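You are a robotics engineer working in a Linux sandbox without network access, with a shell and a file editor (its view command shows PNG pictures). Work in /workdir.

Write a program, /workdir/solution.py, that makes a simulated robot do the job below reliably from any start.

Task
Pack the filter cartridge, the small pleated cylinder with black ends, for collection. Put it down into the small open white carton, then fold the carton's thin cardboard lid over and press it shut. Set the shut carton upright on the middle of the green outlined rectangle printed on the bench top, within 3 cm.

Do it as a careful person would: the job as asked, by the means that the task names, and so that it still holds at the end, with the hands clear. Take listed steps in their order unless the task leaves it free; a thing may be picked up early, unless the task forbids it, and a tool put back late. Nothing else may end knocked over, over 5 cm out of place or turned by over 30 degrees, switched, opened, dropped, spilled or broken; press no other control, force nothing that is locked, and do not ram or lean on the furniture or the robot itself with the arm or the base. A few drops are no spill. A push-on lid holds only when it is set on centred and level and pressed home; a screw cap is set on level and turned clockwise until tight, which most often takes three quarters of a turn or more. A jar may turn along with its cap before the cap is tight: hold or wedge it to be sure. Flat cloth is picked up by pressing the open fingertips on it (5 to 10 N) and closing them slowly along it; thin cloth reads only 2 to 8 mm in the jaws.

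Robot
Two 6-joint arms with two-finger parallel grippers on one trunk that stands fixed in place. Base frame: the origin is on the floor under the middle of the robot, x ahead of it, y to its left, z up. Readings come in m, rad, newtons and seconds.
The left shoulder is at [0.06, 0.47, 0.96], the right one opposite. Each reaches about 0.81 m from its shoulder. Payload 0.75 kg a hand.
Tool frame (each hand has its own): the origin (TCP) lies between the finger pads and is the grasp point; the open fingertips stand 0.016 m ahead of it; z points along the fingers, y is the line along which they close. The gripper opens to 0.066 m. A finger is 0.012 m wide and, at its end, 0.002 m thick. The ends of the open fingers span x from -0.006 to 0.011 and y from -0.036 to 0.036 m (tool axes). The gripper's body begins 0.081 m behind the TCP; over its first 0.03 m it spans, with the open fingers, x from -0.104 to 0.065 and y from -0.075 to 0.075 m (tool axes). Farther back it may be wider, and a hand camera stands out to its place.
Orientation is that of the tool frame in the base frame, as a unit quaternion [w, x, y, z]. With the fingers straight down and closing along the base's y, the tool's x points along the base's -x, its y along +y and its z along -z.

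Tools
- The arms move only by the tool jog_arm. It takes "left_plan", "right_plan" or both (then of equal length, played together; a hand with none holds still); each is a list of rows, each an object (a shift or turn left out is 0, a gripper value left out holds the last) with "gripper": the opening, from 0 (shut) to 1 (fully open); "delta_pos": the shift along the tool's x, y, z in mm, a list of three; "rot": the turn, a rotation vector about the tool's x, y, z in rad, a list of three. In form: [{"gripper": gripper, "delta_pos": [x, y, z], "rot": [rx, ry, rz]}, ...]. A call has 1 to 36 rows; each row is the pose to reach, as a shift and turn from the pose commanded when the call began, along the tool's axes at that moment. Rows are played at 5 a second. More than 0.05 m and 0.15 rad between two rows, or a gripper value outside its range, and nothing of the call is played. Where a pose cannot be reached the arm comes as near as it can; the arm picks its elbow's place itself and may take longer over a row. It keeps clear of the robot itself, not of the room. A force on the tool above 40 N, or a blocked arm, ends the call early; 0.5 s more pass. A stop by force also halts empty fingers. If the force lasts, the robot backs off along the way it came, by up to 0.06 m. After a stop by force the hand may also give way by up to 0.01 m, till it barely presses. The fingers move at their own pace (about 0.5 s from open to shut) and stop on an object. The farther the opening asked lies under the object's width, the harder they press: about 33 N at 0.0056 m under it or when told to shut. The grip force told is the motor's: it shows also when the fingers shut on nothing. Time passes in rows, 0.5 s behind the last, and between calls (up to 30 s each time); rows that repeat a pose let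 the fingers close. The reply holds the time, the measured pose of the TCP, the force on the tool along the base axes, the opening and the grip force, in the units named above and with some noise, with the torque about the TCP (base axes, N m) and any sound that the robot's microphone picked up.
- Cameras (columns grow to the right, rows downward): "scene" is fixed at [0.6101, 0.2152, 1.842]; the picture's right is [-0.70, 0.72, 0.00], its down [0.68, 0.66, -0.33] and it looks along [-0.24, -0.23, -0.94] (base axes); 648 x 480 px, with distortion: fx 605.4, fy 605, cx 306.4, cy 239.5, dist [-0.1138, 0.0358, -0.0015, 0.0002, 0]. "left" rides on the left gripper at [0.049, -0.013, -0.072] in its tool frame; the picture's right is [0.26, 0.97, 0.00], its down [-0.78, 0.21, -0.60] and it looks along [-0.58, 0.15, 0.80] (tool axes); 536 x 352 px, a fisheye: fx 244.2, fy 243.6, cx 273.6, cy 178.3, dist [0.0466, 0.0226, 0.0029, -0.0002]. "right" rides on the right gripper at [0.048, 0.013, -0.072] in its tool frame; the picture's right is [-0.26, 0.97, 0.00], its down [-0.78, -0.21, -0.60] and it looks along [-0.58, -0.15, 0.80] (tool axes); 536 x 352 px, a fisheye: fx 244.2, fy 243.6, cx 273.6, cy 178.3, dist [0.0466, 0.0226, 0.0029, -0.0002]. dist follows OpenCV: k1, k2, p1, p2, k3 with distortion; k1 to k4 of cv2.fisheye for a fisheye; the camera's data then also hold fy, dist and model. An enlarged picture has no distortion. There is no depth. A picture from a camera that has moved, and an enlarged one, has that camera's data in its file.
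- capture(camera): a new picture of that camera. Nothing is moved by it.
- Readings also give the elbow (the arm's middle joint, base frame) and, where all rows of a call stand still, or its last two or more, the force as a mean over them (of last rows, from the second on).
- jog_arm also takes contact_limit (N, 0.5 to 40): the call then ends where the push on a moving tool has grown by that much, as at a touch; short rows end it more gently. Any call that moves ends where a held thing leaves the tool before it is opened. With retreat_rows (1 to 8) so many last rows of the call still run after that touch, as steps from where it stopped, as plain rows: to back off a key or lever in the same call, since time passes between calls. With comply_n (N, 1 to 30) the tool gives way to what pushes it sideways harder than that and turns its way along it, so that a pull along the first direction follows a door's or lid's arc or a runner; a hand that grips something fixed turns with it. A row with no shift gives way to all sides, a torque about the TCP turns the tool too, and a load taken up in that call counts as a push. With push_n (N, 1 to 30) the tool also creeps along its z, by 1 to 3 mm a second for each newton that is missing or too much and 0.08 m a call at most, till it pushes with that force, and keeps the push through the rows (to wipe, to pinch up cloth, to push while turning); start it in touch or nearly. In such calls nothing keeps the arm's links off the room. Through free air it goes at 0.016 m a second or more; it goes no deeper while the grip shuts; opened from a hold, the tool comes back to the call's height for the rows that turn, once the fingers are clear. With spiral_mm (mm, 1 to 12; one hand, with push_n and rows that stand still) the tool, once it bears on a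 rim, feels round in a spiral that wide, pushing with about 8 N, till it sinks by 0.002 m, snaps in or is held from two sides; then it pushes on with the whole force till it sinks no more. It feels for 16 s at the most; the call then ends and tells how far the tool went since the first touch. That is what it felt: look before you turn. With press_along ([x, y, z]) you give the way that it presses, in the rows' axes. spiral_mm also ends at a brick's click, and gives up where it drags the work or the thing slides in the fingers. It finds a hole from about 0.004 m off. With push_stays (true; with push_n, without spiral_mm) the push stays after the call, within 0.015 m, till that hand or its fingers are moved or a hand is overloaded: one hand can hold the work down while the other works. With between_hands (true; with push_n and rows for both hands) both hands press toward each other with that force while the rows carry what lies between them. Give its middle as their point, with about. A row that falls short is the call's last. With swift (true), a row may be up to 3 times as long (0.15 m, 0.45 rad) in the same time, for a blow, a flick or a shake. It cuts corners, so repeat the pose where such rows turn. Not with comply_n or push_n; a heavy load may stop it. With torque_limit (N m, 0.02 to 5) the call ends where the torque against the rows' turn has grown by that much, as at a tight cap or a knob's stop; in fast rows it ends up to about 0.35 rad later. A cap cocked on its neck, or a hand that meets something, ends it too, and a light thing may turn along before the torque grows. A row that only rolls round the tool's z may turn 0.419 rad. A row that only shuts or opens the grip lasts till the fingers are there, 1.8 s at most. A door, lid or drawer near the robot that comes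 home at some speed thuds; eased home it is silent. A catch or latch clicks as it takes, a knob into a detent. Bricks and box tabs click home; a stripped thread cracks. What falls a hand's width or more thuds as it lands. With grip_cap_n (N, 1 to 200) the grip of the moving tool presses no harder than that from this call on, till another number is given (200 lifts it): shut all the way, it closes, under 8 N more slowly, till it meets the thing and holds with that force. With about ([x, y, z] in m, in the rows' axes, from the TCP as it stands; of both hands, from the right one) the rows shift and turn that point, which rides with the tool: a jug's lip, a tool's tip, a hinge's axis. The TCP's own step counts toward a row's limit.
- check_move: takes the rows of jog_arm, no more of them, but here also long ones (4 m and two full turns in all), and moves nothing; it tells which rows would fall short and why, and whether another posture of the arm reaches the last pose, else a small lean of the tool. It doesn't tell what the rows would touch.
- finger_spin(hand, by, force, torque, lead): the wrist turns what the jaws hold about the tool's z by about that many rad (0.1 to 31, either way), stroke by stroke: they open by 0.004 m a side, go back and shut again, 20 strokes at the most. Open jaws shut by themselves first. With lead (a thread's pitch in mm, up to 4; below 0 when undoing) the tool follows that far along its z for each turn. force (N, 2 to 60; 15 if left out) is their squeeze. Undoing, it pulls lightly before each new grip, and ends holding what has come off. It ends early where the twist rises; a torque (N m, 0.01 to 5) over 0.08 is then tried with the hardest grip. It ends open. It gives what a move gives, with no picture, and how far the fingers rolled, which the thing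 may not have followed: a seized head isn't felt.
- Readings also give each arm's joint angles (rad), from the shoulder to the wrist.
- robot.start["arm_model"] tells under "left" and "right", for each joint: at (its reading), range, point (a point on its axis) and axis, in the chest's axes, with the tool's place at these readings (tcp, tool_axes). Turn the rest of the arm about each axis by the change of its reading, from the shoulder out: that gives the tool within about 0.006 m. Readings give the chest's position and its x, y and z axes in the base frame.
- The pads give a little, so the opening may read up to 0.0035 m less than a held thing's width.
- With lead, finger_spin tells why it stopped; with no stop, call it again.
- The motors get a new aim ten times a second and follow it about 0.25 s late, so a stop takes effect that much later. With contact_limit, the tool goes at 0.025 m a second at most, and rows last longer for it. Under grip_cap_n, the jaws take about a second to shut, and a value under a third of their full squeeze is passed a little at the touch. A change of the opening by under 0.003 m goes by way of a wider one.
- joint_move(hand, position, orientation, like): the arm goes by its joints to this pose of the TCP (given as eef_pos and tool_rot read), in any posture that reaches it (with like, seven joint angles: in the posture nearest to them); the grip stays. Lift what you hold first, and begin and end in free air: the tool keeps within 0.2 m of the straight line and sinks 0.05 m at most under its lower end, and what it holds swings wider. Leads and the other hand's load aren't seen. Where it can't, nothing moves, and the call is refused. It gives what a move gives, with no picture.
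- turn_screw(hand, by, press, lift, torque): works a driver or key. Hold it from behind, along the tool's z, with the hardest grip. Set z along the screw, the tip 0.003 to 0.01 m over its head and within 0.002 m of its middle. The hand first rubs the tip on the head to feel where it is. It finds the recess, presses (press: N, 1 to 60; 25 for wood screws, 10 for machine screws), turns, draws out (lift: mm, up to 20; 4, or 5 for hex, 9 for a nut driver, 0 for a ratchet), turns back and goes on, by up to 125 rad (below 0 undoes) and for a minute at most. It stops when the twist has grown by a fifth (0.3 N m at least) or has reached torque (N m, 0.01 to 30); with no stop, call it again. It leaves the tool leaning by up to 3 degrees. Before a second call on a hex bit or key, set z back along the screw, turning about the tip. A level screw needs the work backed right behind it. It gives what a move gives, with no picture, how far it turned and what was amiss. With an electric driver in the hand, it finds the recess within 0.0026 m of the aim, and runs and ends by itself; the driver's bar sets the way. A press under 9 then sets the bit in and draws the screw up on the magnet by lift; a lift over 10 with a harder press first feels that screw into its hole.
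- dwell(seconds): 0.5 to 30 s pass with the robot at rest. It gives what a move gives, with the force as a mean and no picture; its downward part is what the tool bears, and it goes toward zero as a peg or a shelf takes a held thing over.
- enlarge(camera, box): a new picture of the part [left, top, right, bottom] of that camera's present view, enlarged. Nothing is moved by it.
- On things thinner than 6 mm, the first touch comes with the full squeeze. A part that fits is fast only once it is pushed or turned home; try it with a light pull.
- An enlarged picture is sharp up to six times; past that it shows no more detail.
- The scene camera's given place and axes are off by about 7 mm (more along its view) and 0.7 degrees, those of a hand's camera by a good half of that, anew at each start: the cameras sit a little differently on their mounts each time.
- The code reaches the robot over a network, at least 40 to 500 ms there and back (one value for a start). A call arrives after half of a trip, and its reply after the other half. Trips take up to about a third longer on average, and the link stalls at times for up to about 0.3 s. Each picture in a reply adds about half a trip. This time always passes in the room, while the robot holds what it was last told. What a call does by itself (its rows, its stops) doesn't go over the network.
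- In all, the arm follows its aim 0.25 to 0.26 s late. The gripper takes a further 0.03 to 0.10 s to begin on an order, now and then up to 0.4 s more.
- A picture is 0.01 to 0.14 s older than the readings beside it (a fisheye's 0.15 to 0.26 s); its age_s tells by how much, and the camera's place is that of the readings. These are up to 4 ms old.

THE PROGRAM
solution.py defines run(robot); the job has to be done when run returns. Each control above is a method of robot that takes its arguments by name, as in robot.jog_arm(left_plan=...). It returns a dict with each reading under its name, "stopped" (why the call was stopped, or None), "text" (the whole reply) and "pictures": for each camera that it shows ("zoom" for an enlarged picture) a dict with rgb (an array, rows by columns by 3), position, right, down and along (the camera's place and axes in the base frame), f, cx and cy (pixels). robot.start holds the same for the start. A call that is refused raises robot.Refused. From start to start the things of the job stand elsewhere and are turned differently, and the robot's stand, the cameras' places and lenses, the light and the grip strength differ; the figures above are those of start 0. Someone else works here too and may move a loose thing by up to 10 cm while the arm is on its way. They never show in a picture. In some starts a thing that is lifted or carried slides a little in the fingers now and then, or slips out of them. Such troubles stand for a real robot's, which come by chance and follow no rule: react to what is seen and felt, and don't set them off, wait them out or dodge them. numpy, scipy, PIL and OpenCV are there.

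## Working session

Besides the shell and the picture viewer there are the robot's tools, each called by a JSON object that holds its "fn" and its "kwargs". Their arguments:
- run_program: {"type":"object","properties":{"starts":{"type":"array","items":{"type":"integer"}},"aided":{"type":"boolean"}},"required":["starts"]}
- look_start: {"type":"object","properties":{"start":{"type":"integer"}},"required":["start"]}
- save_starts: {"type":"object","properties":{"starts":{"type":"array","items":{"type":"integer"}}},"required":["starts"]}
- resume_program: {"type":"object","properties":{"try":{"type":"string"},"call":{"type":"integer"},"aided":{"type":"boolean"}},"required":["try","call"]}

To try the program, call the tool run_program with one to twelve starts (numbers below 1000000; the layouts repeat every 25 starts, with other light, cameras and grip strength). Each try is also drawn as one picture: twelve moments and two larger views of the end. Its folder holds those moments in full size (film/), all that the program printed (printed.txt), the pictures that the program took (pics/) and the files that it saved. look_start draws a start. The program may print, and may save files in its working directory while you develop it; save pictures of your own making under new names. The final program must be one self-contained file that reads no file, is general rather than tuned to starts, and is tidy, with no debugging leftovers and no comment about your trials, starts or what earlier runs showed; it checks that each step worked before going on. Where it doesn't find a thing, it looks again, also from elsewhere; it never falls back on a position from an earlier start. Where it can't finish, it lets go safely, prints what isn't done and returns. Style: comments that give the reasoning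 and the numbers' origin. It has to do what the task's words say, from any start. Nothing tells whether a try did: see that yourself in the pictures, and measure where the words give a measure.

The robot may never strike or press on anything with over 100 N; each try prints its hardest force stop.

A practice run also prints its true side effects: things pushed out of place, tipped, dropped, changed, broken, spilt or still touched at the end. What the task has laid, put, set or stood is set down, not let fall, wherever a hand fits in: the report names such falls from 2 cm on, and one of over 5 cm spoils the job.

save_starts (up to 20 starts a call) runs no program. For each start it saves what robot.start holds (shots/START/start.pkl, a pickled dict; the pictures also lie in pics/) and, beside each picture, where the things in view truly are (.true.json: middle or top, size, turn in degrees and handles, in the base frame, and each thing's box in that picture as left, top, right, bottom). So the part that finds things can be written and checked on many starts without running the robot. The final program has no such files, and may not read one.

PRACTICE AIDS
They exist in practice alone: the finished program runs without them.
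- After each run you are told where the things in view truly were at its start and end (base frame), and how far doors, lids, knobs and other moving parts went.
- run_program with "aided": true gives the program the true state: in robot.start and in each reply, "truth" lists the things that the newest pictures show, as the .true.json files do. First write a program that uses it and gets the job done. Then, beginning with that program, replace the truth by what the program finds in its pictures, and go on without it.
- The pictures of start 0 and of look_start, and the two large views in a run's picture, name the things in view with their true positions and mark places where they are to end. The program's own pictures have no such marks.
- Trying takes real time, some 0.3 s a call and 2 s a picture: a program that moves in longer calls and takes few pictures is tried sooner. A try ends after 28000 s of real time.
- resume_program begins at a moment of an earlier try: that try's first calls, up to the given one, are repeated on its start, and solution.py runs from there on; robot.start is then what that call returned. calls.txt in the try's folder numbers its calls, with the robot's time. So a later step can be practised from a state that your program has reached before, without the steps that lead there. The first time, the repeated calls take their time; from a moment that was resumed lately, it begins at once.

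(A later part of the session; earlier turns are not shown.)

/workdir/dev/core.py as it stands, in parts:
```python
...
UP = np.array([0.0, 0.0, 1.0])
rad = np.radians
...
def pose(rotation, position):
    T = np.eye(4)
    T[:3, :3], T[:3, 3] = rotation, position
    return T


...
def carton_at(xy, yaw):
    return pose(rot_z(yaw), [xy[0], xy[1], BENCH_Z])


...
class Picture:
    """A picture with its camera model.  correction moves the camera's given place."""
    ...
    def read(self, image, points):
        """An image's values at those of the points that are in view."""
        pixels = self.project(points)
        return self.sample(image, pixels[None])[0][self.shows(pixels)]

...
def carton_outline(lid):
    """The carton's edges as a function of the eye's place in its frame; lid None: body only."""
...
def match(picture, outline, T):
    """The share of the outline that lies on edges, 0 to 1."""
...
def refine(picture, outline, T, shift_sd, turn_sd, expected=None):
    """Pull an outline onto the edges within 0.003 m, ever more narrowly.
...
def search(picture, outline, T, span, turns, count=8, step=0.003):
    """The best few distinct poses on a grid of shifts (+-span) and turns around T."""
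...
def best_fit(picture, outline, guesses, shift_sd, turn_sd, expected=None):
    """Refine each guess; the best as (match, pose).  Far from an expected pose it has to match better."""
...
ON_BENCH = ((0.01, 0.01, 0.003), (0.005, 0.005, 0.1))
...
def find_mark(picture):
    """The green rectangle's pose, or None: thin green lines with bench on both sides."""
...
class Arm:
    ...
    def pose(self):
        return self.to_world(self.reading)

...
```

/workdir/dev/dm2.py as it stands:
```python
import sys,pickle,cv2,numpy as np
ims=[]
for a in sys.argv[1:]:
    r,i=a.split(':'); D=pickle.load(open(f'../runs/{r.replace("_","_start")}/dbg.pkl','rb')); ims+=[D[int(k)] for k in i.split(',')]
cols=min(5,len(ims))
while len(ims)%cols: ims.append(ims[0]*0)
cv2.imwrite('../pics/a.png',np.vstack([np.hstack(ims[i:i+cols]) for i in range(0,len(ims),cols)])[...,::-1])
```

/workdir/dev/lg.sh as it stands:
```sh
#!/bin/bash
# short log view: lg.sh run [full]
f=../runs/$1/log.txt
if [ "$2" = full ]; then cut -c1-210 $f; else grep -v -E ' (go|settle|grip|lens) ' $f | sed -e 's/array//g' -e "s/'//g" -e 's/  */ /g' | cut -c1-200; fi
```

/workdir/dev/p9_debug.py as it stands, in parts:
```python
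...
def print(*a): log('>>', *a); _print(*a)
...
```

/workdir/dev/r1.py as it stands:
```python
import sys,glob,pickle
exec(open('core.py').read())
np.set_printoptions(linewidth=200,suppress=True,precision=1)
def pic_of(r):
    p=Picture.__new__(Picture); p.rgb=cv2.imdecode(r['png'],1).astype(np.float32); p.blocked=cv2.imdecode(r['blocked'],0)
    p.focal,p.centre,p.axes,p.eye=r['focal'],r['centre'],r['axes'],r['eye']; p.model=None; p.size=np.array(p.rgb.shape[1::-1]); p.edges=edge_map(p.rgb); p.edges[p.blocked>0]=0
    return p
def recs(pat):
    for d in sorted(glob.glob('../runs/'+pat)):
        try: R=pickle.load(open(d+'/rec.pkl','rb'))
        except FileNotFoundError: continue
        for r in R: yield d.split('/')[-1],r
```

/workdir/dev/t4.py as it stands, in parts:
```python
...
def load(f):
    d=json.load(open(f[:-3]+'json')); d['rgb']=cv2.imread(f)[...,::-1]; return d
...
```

View /workdir/pics/a.png

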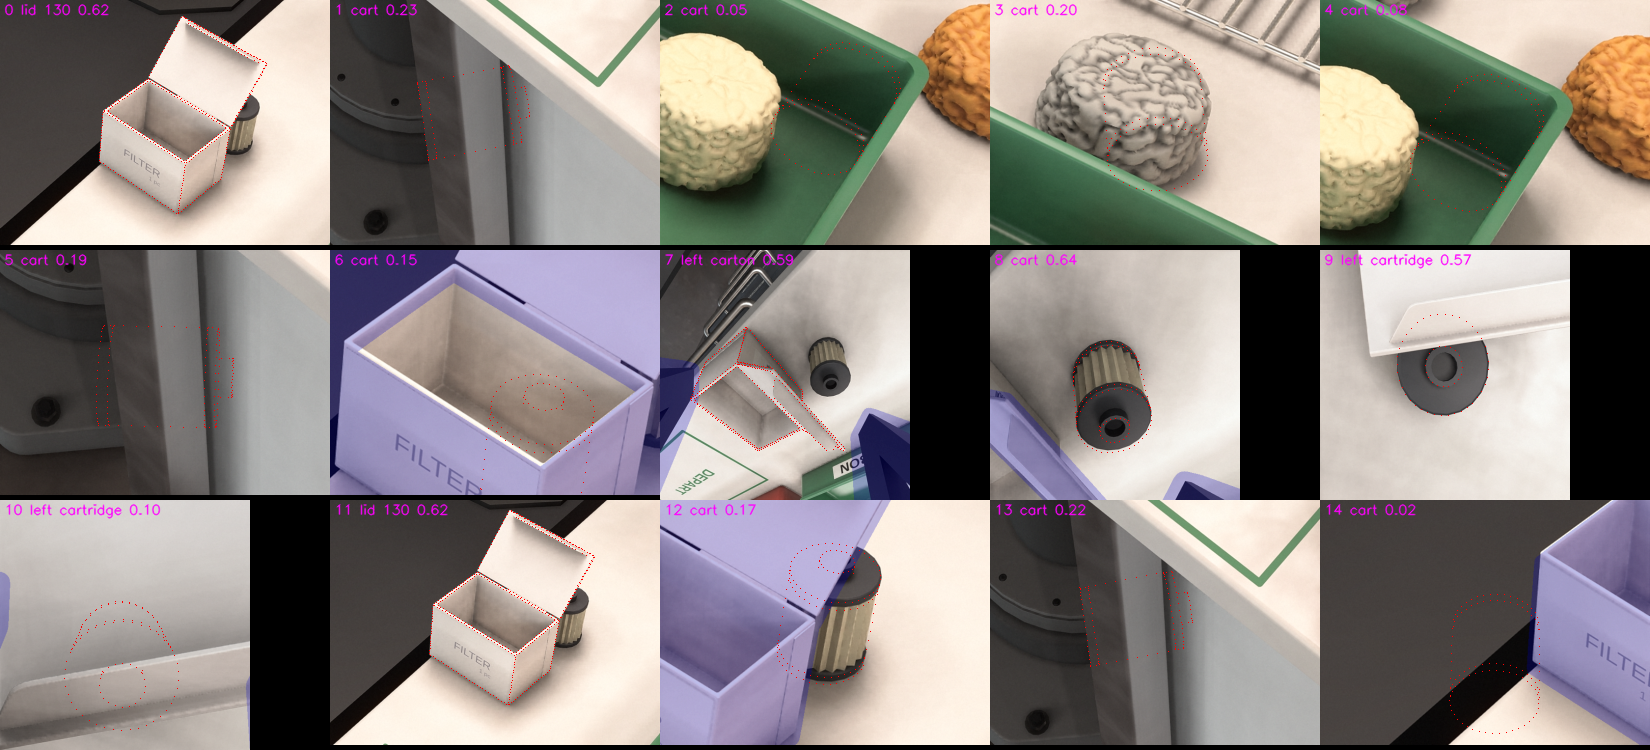

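```bash
cd /workdir/dev; for s in 85 110 135; do echo == $s; ./lg.sh 021_start$s | grep -vE "fit_|in_hand" | cut -c1-150; done
```

```text
== 85
 3.8 SURVEY carton [449.9 -68.8] 62 130 cart [456.7 150.1] True packed False shut False mark [ 514. -227.6] 
 3.8 plan cartridge 137 24 0.1s None
 3.8 plan carton 26 1011 0.1s None
 3.8 plan carton 26 3340 0.2s (right, w60, tilt 58, cost 0.5, to, ([540., 80.]), 30, n, 16, h 16)
 3.8 >> Moving the carton with the right hand.
 21.0 aim 2 right carton True 0.67 d [ 0.2 6.1 -9.5] shift [ -0.3 -12.5 5.1] twist [ 2.8 0.7 -1.1]
 27.2 aim 3 right carton True 0.63 d [-9.3 10.1 1.5] shift [ 8.3 -22.2 4. ] twist [ 2.5 0.5 -1.6]
 29.4 aim 4 right carton True 0.68 d [-0.1 0.3 0.4] shift [ 8. -21.8 4.2] twist [ 2. 0.8 -2.1]
 57.4 aim 13 left carton True 0.60 d [16. 10.7 -2.9] shift [-2.1 1.8 1.7] twist [-2.5 2.4 -4.1]
 62.8 SURVEY carton [536.4 87.6] 32 130 cart [456.2 155.4] True packed False shut False mark [ 514. -227.6] 
 62.8 plan cartridge 34 24 0.1s None
 62.8 plan carton 1 1007 0.0s None
 62.8 plan carton 1 793 0.0s None
 62.8 plan cartridge 34 5472 0.6s (left, w36, tilt -30, cost 0.1, to, ([480., 380.]), 30, n, 16, h 16)
 62.8 >> Moving the cartridge with the left hand.
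 70.3 aim 15 left cartridge True 0.70 d [ 2.8 13.8 -5.7] shift [-0.5 -3.8 5.6] twist [-3.5 1.9 -0.1]
 73.7 aim 16 left cartridge True 0.74 d [-3.3 -2.9 2.4] shift [ 3.4 -1.5 3.3] twist [-2.9 2.5 -0. ]
 77.1 aim 17 left cartridge True 0.76 d [-0.2 0.1 -0.1] shift [ 4. -1.8 3.3] twist [-2.7 3. -0. ]
 95.4 SURVEY carton [536.2 87. ] 32 130 cart [485.7 372.8] True packed False shut False mark [ 514. -227.6] 
 95.4 plan cartridge 161 24 0.2s None
 95.4 plan carton 1 3 0.0s (right, w60, tilt 58, cost 0.4, to, ([500., 140.]), 75, n, 9, h 16)
 95.4 >> Moving the carton with the right hand.
102.8 aim 20 right carton True 0.61 d [ 13.1 -15. 5.5] shift [ -0.3 -11.9 0.2] twist [1.4 1.6 0.8]
109.9 aim 21 right carton True 0.66 d [-6.5 7.8 2.8] shift [ 5.4 -18.6 -2.4] twist [ 1.6 1.8 -0.4]
112.2 aim 22 right carton True 0.68 d [0.2 0.6 0.2] shift [ 5. -18.7 -2.4] twist [ 1.3 1.8 -0.7]
127.4 SURVEY carton [506.1 136.3] 75 125 cart [485.7 372.7] True packed False shut False mark [ 514. -227.6] 
127.4 plan cartridge 160 24 2.1s (left, w36, tilt -15, cost 0.5, to, ([506.1, 136.3]), -15, n, 21, h 16)
127.4 >> Putting the cartridge in with the left hand.
137.2 aim 25 left cartridge True 0.80 d [ 7.7 22. 5.5] shift [ 1.1 -16.8 0.1] twist [-2.8 1.9 -0. ]
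140.8 aim 26 left cartridge True 0.70 d [-0.7 -3.4 1.2] shift [ 2.7 -13. -1.1] twist [-3.2 2.8 -0. ]
143.0 aim 27 left cartridge True 0.67 d [ 0.3 -0.5 0.6] shift [ 2.6 -12.5 -1.7] twist [-3.2 2.9 -0. ]
155.6 aim 29 left carton True 0.64 d [ 2.5 -8.8 0.7] shift [ 0.8 -4.8 -2.3] twist [-2.5 3.1 -3. ]
160.6 aim 31 left carton True 0.60 d [ 0.2 -0.5 -0.1] shift [ 0.8 -5. -2.2] twist [-2.2 3.3 -2.9]
176.1 SURVEY carton [506.6 137.3] 75 125 cart [508.8 139. ] True packed True shut False mark [ 514. -227.6] 
176.1 >> Folding the lid over.
182.4 aim 34 right carton True 0.58 d [ 8.9 -10.3 -12.6] shift [ 2.9 -16.3 6.7] twist [2.8 2.2 0.3]
189.8 aim 35 right carton True 0.61 d [-9.1 5.2 0.3] shift [ 9.7 -21. 6.8] twist [ 2.4 1.5 -1.1]
195.7 aim 36 right carton True 0.68 d [-0.3 0.1 -0.3] shift [ 8.8 -20.8 7.1] twist [ 2.4 1.4 -1.9]
204.2 aim 37 left carton True 0.61 d [3.6 3.8 7.2] shift [ 9. -5.2 0.1] twist [-0.1 4. -1.4]
214.1 ! jog_arm None [heard: click]
223.8 plan carton 1 24 0.0s (right, w60, tilt 58, cost 1.1, to, ([ 514. , -227.6]), 60, n, 23, h 16)
223.8 >> Setting the carton on the rectangle.
241.3 SURVEY carton [ 514.3 -231. ] 57 0 cart [ 514.3 -231. ] True packed True shut True mark [ 514. -227.6] 
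241.3 >> Done: the shut carton stands 3 mm from the rectangles middle.
== 110
 4.1 SURVEY carton [455.6 -59.8] 61 130 cart [468.7 162.1] True packed False shut False mark [ 520.8 -221.1] 
 4.1 plan cartridge 132 24 0.1s None
 4.1 plan carton 20 952 0.0s None
 4.1 plan carton 20 3059 0.2s (right, w2, tilt 45, cost 0.3, to, ([500., 0.]), 15, n, 9, h 16)
 4.1 >> Moving the carton with the right hand.
 22.8 aim 2 right carton True 0.63 d [-6.6 -2.2 -9.3] shift [ 3.8 -4.5 6.7] twist [ 2.4 -0. -2.6]
 30.1 aim 3 right carton True 0.59 d [-4. 4.4 -0. ] shift [ 9.4 -9.7 6. ] twist [ 2.8 1.1 -2.7]
 34.8 aim 4 right carton True 0.54 d [-0.9 -1.6 0. ] shift [10.5 -7.9 5.9] twist [ 2.6 1.2 -3. ]
 53.0 SURVEY carton [495.5 -2.1] 16 130 cart [468.7 162.1] True packed False shut False mark [ 520.8 -221.1] 
 53.0 plan cartridge 122 24 0.1s None
 53.0 plan carton 7 952 0.0s None
 53.0 plan carton 7 1300 0.0s (right, w60, tilt 58, cost 0.4, to, ([500., 60.]), 15, n, 8, h 16)
 53.0 >> Moving the carton with the right hand.
 61.7 aim 7 right carton True 0.57 d [ 9. -5.1 11.6] shift [ 6.3 -4.6 -2.3] twist [ 1.6 2.2 -1.2]
 70.2 aim 8 right carton True 0.64 d [-5.9 9.1 2.9] shift [ 11.7 -12.6 -5.2] twist [ 1.3 2. -2. ]
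 77.6 aim 9 right carton True 0.65 d [ 0.1 0.5 -0.7] shift [ 10.7 -11.7 -5.2] twist [ 0.8 1.3 -2.8]
 94.1 SURVEY carton [502.5 64.7] 16 130 cart [468.7 162.1] True packed False shut False mark [ 520.8 -221.1] 
 94.1 plan cartridge 27 24 0.1s None
 94.1 plan cartridge 27 5928 0.6s (left, w36, tilt 20, cost 0.1, to, ([480., 380.]), 30, n, 16, h 16)
 94.1 >> Moving the cartridge with the left hand.
102.7 aim 12 left cartridge True 0.55 d [-5.3 2.8 -9.4] shift [10.9 6.4 7.1] twist [-3.5 2.1 0. ]
107.6 aim 13 left cartridge True 0.53 d [-3.3 0.8 1.9] shift [14.9 5.1 5.1] twist [-3. 2.8 0.3]
127.6 SURVEY carton [502.3 64.7] 16 130 cart [486.6 378. ] True packed False shut False mark [ 520.8 -221.1] 
127.6 plan cartridge 160 24 0.2s None
127.6 plan carton 3 3 0.0s (right, w60, tilt 58, cost 0.4, to, ([500., 140.]), 75, n, 10, h 16)
127.6 >> Moving the carton with the right hand.
136.7 aim 16 right carton True 0.59 d [ 6.1 -10.9 0.6] shift [ 9.1 -2.8 -2.8] twist [ 1.3 1.9 -0.6]
144.0 aim 17 right carton True 0.66 d [-5.3 8.8 2.5] shift [ 14. -10.5 -5.2] twist [ 1.2 1.9 -1.6]
147.2 aim 18 right carton True 0.65 d [-0.3 0.9 0.2] shift [13.6 -9.8 -5.9] twist [ 0.5 1.3 -2.5]
166.1 SURVEY carton [504.1 142.1] 76 130 cart [486.7 378. ] True packed False shut False mark [ 520.8 -221.1] 
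166.1 plan cartridge 160 24 2.2s (left, w36, tilt -15, cost 0.6, to, ([504.1, 142.1]), -14, n, 21, h 16)
166.1 >> Putting the cartridge in with the left hand.
177.7 aim 21 left cartridge True 0.71 d [3.7 9.7 6. ] shift [16.9 1.5 0.8] twist [-2.5 2.3 -0. ]
181.7 aim 22 left cartridge True 0.61 d [-0.7 -3.9 1.7] shift [18.3 5.8 -1. ] twist [-2.8 3. -0.1]
184.8 aim 23 left cartridge True 0.63 d [-0.1 -0.4 0.2] shift [18.5 6.1 -1.2] twist [-2.8 3.2 -0. ]
200.3 aim 25 left carton True 0.65 d [ 8.1 -2.4 0.2] shift [ 9.4 7.9 -1.5] twist [-2. 2.8 -4.1]
204.2 aim 27 left carton True 0.61 d [-0.7 0.8 -0.7] shift [ 9.1 6.8 -0.8] twist [-1.9 2.3 -4.2]
223.4 SURVEY carton [504.6 143.8] 74 130 cart [511.1 144.3] True packed True shut False mark [ 520.8 -221.1] 
223.4 >> Folding the lid over.
230.9 aim 30 right carton True 0.53 d [ 6. -11.2 -16.4] shift [ 8.5 -5. 5.9] twist [ 2.9 1.5 -1.4]
240.5 aim 31 right carton True 0.60 d [-11. 4.2 -1. ] shift [18.3 -8.9 7.1] twist [ 2.8 1.6 -2.5]
247.9 aim 32 right carton True 0.67 d [-1.1 0.2 -0. ] shift [17.5 -8.8 6.6] twist [ 3.1 1.2 -3.7]
255.1 aim 33 right carton True 0.67 d [0.8 0.2 0.1] shift [17.6 -8.9 7.1] twist [ 2.6 1.3 -3.1]
265.3 aim 34 left carton True 0.55 d [2.6 2.7 8.8] shift [17.2 9.3 -1.4] twist [-0.2 3.5 -2. ]
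276.6 ! jog_arm None [heard: click]
288.0 plan carton 1 24 0.0s (right, w60, tilt 58, cost 1.2, to, ([ 520.8, -221.1]), 60, n, 23, h 16)
288.0 >> Setting the carton on the rectangle.
307.0 SURVEY carton [ 515.5 -230. ] 57 0 cart [ 515.5 -230. ] True packed True shut True mark [ 520.8 -221.1] 
307.0 >> Done: the shut carton stands 10 mm from the rectangles middle.
== 135
 4.2 SURVEY carton [424.9 -66.6] 61 130 cart [432. 152.3] True packed False shut False mark [ 485.9 -221.8] 
 4.2 plan cartridge 158 24 0.2s None
 4.2 plan carton 37 1297 0.3s None
 4.2 plan carton 37 4059 1.1s (right, w2, tilt 45, cost 0.3, to, ([480., 0.]), 15, n, 10, h 16)
 4.2 >> Moving the carton with the right hand.
 30.5 aim 2 right carton True 0.62 d [25.7 4. -9.1] shift [-26. -12.6 5.4] twist [ 3.4 0.8 -2.1]
 37.2 aim 3 right carton False 0.19 d [-12. -1.1 -1.4] shift [-26. -12.6 5.4] twist [ 3.4 0.8 -2.1]
 37.2 >> Looking again: the right hand does not find the carton where it was.
 44.2 SURVEY carton [520.3 -24.3] 82 130 cart [431.9 152.3] True packed False shut False mark [ 485.9 -221.8] 
 44.2 plan cartridge 157 24 0.0s None
 44.2 plan carton 2 1297 0.1s (left, w60, tilt 58, cost 1.2, to, ([480., 300.]), 90, n, 21, h 16)
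 44.2 >> Moving the carton with the left hand.
 54.1 aim 7 left carton True 0.56 d [ 35.3 16.2 -15.5] shift [-21. -1. 9.5] twist [-3.4 1.2 -5.2]
 64.1 aim 8 left carton True 0.62 d [-6.6 1.5 -5. ] shift [-15.7 -2.3 14.6] twist [-3.5 0.6 -4.5]
 72.1 aim 9 left carton True 0.61 d [-0.5 0.1 -0.2] shift [-15.3 -2. 14.3] twist [-3.9 0.5 -4.4]
 94.5 SURVEY carton [492.2 294.5] 94 130 cart [432. 152.3] True packed False shut False mark [ 485.9 -221.8] 
 94.5 plan cartridge 129 24 1.4s (left, w36, tilt -8, cost 0.0, to, ([492.2, 294.5]), 4, n, 16, h 16)
 94.5 >> Putting the cartridge in with the left hand.
105.3 aim 12 left cartridge True 0.57 d [15.3 5.6 13. ] shift [-27.4 -6.4 2.1] twist [-0.5 1.3 0. ]
109.5 aim 13 left cartridge True 0.51 d [-2.4 -2.3 -0.3] shift [-22.6 -2.9 2.2] twist [-1.8 3.8 0. ]
114.1 aim 14 left cartridge True 0.61 d [-0.3 -0.9 0.7] shift [-21.6 -2. 1.5] twist [-1.8 4.4 0.1]
127.6 aim 16 left carton True 0.67 d [-4.6 5.3 3.1] shift [-19.1 -6.2 -1.5] twist [-2.2 3.7 -3.6]
135.7 aim 18 left carton True 0.63 d [ 0.2 0.8 -0.4] shift [-18.6 -6.3 -1.1] twist [-2.5 4. -3.5]
166.4 aim 26 left carton True 0.57 d [11.6 12.7 -4.1] shift [-18.2 -8.8 1.8] twist [-3. 3. -4.5]
173.4 SURVEY carton [492.5 294.5] 94 130 cart [492.6 295.3] True packed True shut False mark [ 485.9 -221.8] 
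173.4 plan carton 30 204 0.1s (left, w2, tilt 15, cost 0.3, to, ([480., 120.]), 75, n, 14, h 16)
173.4 >> Moving the carton with the left hand.
178.5 aim 28 left carton True 0.61 d [13.7 10.5 0.7] shift [-19.1 -8.9 2.3] twist [-2.6 3.6 -3.7]
184.3 aim 29 left carton True 0.59 d [-1.1 -2.1 3.2] shift [-18.3 -7.5 -0.5] twist [-2.3 4.1 -2.4]
217.6 aim 38 left carton True 0.56 d [18.1 2.7 -4.9] shift [-21.1 -3.4 3.8] twist [-1.8 3.5 -5.3]
225.2 SURVEY carton [477.6 123.4] 74 130 cart [478. 124.3] True packed True shut False mark [ 485.9 -221.8] 
225.2 >> Folding the lid over.
225.2 >> Looking again: the right arm cannot swing there: it found no way there; nothing moved.
226.5 SURVEY carton [477.5 123.4] 74 130 cart [476.7 124.6] True packed True shut False mark [ 485.9 -221.8] 
226.5 >> Folding the lid over.
226.5 >> Looking again: the right arm cannot swing there: it found no way there; nothing moved.
244.7 aim 51 left carton True 0.52 d [13.5 6.6 -2. ] shift [-24.8 -2.2 4.7] twist [-2.1 2. -5.2]
252.4 SURVEY carton [477.5 123.4] 74 130 cart [478.1 124.7] True packed True shut False mark [ 485.9 -221.8] 
252.4 plan carton 12 190 0.1s (left, w60, tilt 58, cost 0.4, to, ([500., 80.]), 75, n, 7, h 16)
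252.4 >> Moving the carton with the left hand.
257.9 aim 53 left carton True 0.64 d [ 4.2 8.1 -12.8] shift [-19.6 -1.9 10.6] twist [-4.1 0.3 -5.2]
267.1 aim 54 left carton True 0.68 d [-10.4 4. -5.4] shift [-11.7 -5.2 16.5] twist [-4. -0.6 -3.7]
270.5 aim 55 left carton True 0.67 d [-1.4 -0.1 -0.7] shift [-11.6 -4.5 16.9] twist [-4.3 -0.8 -2.7]
300.6 aim 64 left carton True 0.57 d [27.9 6.6 13.5] shift [-23.6 -3.3 5.6] twist [-1.3 3.8 -4.2]
308.0 SURVEY carton [498.8 78.1] 74 130 cart [498.3 79.4] True packed True shut False mark [ 485.9 -221.8] 
308.0 >> Folding the lid over.
313.5 aim 66 right carton True 0.64 d [-0.1 -5.5 -6.3] shift [-23.4 -15.4 6.9] twist [ 3.2 1.3 -0.5]
321.1 aim 67 right carton True 0.67 d [-10. 4.2 -0.1] shift [-15.5 -19.1 7.2] twist [ 3. 1.2 -2.2]
327.2 aim 68 right carton True 0.67 d [-0.7 -0.2 0.2] shift [-15.6 -18.6 7.2] twist [ 2.9 1.1 -2.8]
337.3 aim 69 left carton True 0.54 d [-0.1 -0.1 15.8] shift [-15. 0. -3.] twist [-0.1 3.1 -1.3]
347.6 ! jog_arm None [heard: click]
358.9 plan carton 1 24 0.0s (right, w60, tilt 58, cost 0.4, to, ([ 485.9, -221.8]), 60, n, 20, h 16)
358.9 >> Setting the carton on the rectangle.
375.9 SURVEY carton [ 483.8 -225.3] 57 0 cart [ 483.8 -225.3] True packed True shut True mark [ 485.9 -221.8] 
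375.9 >> Done: the shut carton stands 4 mm from the rectangles middle.
```

```bash
cd /workdir/dev; ./lg.sh 021_start135 | grep -E "fit_cart .* inside|fit_lid" | cut -c1-100; python dm2.py 021_135:19,20,26,27,30,31,38,39,41,43
```

```text
 4.2 fit_lid 0 130 0.68
 44.2 fit_lid 4 0 0.49
 44.2 fit_lid 5 130 0.66
 94.5 fit_lid 10 130 0.60
154.0 fit_lid 19 130 0.60
154.0 fit_cart 20 inside True 0.43 1.00
168.8 fit_cart 27 inside True 0.58 0.07
203.8 fit_lid 30 130 0.65
203.8 fit_cart 31 inside True 0.42 0.44
220.1 fit_cart 39 inside True 0.55 0.00
226.5 fit_lid 40 130 0.66
226.5 fit_cart 41 inside True 0.43 0.44
230.9 fit_lid 43 130 0.66
230.9 fit_cart 44 inside True 0.42 0.44
247.2 fit_cart 52 inside True 0.54 0.00
287.1 fit_lid 56 130 0.67
287.1 fit_cart 57 inside True 0.40 1.00
303.0 fit_cart 65 inside True 0.51 0.00
351.9 fit_lid 70 0 0.00
375.9 fit_lid 71 0 0.52
```

View /workdir/pics/a.png

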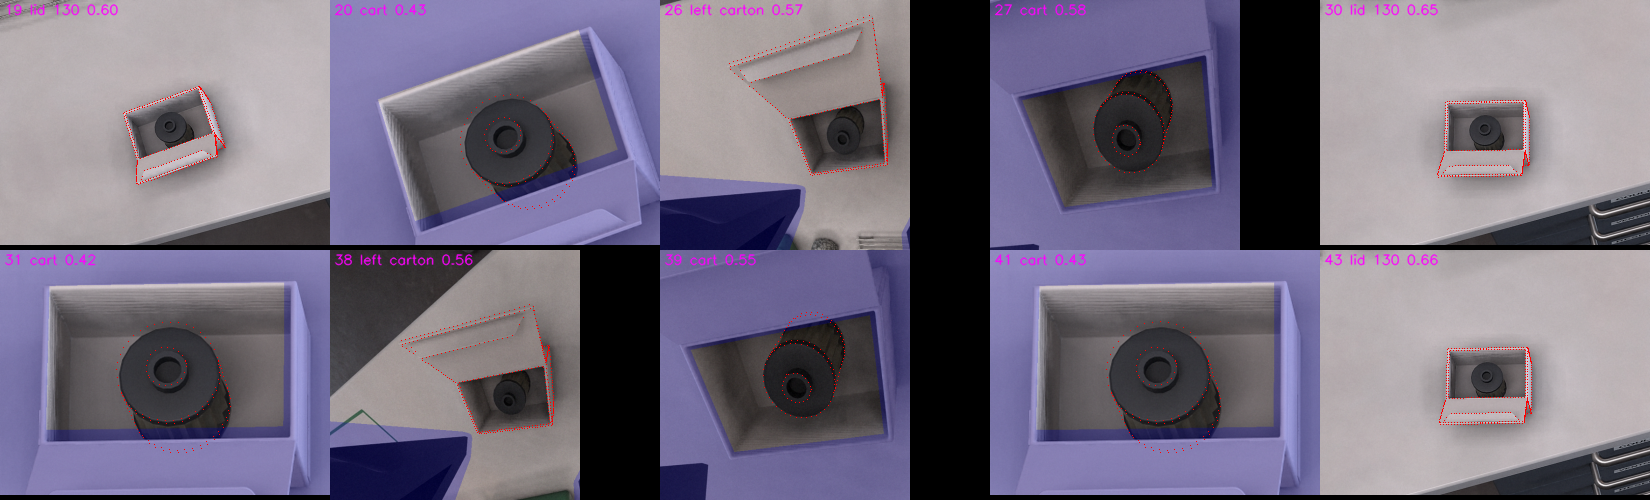

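{"fn": "save_starts", "kwargs": {"starts": [135,98,85,110]}}

```text
shots/135: start.pkl, pics/000_scene.true.json, pics/000_right.true.json, pics/000_left.true.json
shots/98: start.pkl, pics/000_scene.true.json, pics/000_right.true.json, pics/000_left.true.json
shots/85: start.pkl, pics/000_scene.true.json, pics/000_right.true.json, pics/000_left.true.json
shots/110: start.pkl, pics/000_scene.true.json, pics/000_right.true.json, pics/000_left.true.json
```

```bash
cd /workdir/dev; export OMP_NUM_THREADS=1 OPENBLAS_NUM_THREADS=1; ls ../shots | tr '\n' ' '; cat > t34.py <<'E'
exec(open('r1.py').read())
import json,os
def tru(s):
    d=json.load(open(f'../shots/{s}/pics/000_scene.true.json')); return {t['name']+('_top' if 'top' in t else ''):t for t in d['things']}
def one(s):
    d=pickle.load(open(f'../shots/{s}/start.pkl','rb')); tr=tru(s); data=d['pictures']['scene']; p=Picture(data)
    if 'green pick-up mark_top' not in tr: return None
    M=find_mark(p); t=np.array(tr['green pick-up mark_top']['top'])
    F=refine(p,mark_outline,M,(0.02,0.02,0.02),(0.005,0.005,0.1)); F=refine(p,mark_outline,F,(0.02,0.02,0.02),(0.005,0.005,0.1))
    b=tr['small white carton']; C=carton_at(b['centre'],rad(b['yaw'])); row=[s,*(M[:3,3]-t)*1e3,*(F[:3,3]-t)*1e3,100*match(p,mark_outline,M),100*match(p,mark_outline,F)]
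    for corr in (np.zeros(3),(t-M[:3,3])*[1,1,0],t-F[:3,3]):
        q=Picture(data,pose(np.eye(3),corr)); o=carton_outline(130)
        sc,T=best_fit(q,o,search(q,o,C,(0.04,0.04,0),[0*UP],step=0.002),*ON_BENCH)
        row+=[100*sc,*(T-C)[:3,3]*1e3]
    return row
from multiprocessing import Pool
A=np.array([r for r in Pool(2).map(one,sorted(int(x) for x in os.listdir('../shots'))) if r])
print(A.round().astype(int)); print(np.sqrt((A**2).mean(0)).round(1))
E
python t34.py
```

```text
0 1 10 11 110 12 13 135 14 15 16 17 18 19 2 20 21 22 23 24 25 26 27 28 29 3 30 31 32 33 34 35 36 37 38 39 4 5 6 7 8 85 9 98 [[  0  -1  -2  -2  -1  -2  -4  80  80  60   0  -3  -5  60   1  -2  -5  62   1  -1  -5]
 [  1   1  11   0   1  11   1  79  79  61   2  11  -1  61   0   0   0  61   0   0   0]
 [  2   1   1  -3   1  -1 -16  75  74  58   2  -2  -5  58   1  -3  -5  62   0  -1  -3]
 [  3  14 -10  -2  13 -14 -12  51  53  51  14 -11  -2  51   0  -1  -2  52   1   0   0]
 [  4  -1  13   0  -1  13   4  48  48  36  -5   7  -2  36  -4  -5  -3  36  -4  -7  -2]
 [  5  12   4   1  11   4   3  76  75  47  13   4  -2  47   1   0  -2  47   1  -1  -2]
 [  6   4  10   0   5  10   5  68  69  56   1   8  -3  56  -3  -1  -3  55  -3  -2  -3]
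 [  7   1   7   2  -1   6   7  77  75  51   3  10  -2  51   2   3  -2  51   2   1  -2]
 [  8  -5  -1   3  -5  -1   7  80  79  56  -5   2   0  56   0   3   0  55  -1   1  -1]
 [  9  -6   2   0  -6   2  -3  66  66  55  -6   4  -3  55   0   1  -3  56  -1   2  -3]
 [ 10  -1  18  -2   3  13 -22  72  75  53  -1  15  -2  53   0  -3  -2  57  -1   0  -2]
 [ 11   1   4   2  -2   4   8  77  76  55   9   6   0  55   8   2   0  54   6  -1  -1]
 [ 12  -6   5   3  -7   4   9  79  79  51  -4  10  -1  51   2   5  -1  50   1   2  -3]
 [ 13 -16   3   6 -15   5  13  80  78  63 -19   5  -1  63  -2   2  -1  61  -2   1  -3]
 [ 14   3   4  -3   3   3 -20  62  69  53   5   0  -2  53   2  -5  -2  55   1  -2   0]
 [ 15   6   1   0   6   1  -1  70  70  58   7   0  -3  58   0  -3  -3  58   1  -2  -3]
 [ 16  -1 -14   4  -1 -12   9  70  69  53   1 -14   0  53   2   1   0  52   2   0  -3]
 [ 17  -1   8  -2  -1   8  -4  82  83  65   3   7  -3  65   4  -1  -3  66   4  -1  -3]
 [ 18  -5 -10   1  -6  -7   9  52  53  60  -6  -6   1  60  -1   4   1  60   0   4   1]
 [ 19   9  -7  -1  10  -7  -3  75  75  53   7  -9   0  53  -2  -2   0  53  -2  -1   0]
 [ 20  -4  -2   0  -4  -2  -4  73  72  56  -5  -2  -3  56  -1   0  -3  57  -1   0  -3]
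 [ 21   8   9  -1   8   8  -4  69  69  52   7   8  -4  53  -1  -1  -4  54  -1  -1  -3]
 [ 22  12  -7   1  11  -7  11  56  55  60  12  -7  -3  60   1   0  -3  56   1  -1  -3]
 [ 23   6  -5   2   6  -4   5  74  73  60   1  -6   2  60  -5  -1   2  60  -5  -2   1]
 [ 24   4  -8   2   5  -7   4  65  65  57   3  -6  -3  57  -1   2  -3  57  -1   1  -4]
 [ 25  19 -20   2  17 -18  11  77  74  54  18 -18  -2  54  -1   2  -2  52  -2   0  -3]
 [ 26 -13 -10   2 -12 -10   6  68  66  55 -16  -9  -1  55  -3   0  -1  55  -2  -1  -1]
 [ 27   3   6   1   3   6   2  76  75  59   4   7  -2  59   0   1  -2  59   1   1  -2]
 [ 28  -2   8  -2  -2   6  -7  67  65  46   0   8  -2  46   2   0  -2  46   3   0  -1]
 [ 29   3  -9   1   4  -9   5  78  76  34   3 -11  -3  34   0  -3  -3  33   0  -4  -3]
 [ 30   2  -9   0   2  -9  -1  79  79  62   2  -7  -1  62   0   2  -1  62   0   2  -1]
 [ 31   1  12  -2   7  13 -22  72  79  52   2   8  -5  52   1  -4  -5  56   1  -1  -3]
 [ 32   2 -16   0   2 -16  -1  77  77  61   1 -16  -4  61  -1   0  -4  61  -1   0  -3]
 [ 33   6   7   1   5   7   2  79  79  50   3   8  -3  50  -2   1  -2  50  -3   1  -3]
 [ 34   4 -12   0   4 -13   2  64  63  52   5 -12  -4  52   1   1  -4  52   1   1  -4]
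 [ 35 -10  -1  -1  -7  -5 -12  58  60  48 -10  -3  -2  48   0  -2  -2  50  -1  -1  -2]
 [ 36   4   2   1   2   2   6  78  75  51   7   4   0  51   2   2   0  50   1   0   0]
 [ 37  15 -11   1  15 -11   2  80  79  65  15 -10   1  65   0   1   1  65   0   0   0]
 [ 38 -18   2   0 -19   0  -5  71  73  46 -16   1   0  46   2  -1   0  46   2   1   0]
 [ 39   0  -6   1   0  -5   4  74  74  60   1  -4  -1  59   1   2  -1  60   1   1  -2]
 [ 85  -1 -13  -1  -1 -13  -4  72  72  57   0 -13  -3  57   1  -1  -2  58   0   1  -2]
 [ 98  -3   0   4  -1  -3   9  80  76  62  -7   5   3  62  -3   5   3  62  -2   2  -1]
 [110   7  -5   1  -3   0  23  48  49  64   9  -4  -1  64   2   2  -1  60   4   0  -4]
 [135 -29  -7  -2 -22 -12 -26  58  62  48 -26  -9  -2  48   4  -2  -2  52   2   1  -2]]
[39.2  8.7  8.7  1.9  8.   8.5 10.  71.3 71.3 55.1  8.8  8.4  2.5 55.1  2.2  2.4  2.5 55.3  2.1  1.7  2.4]
```

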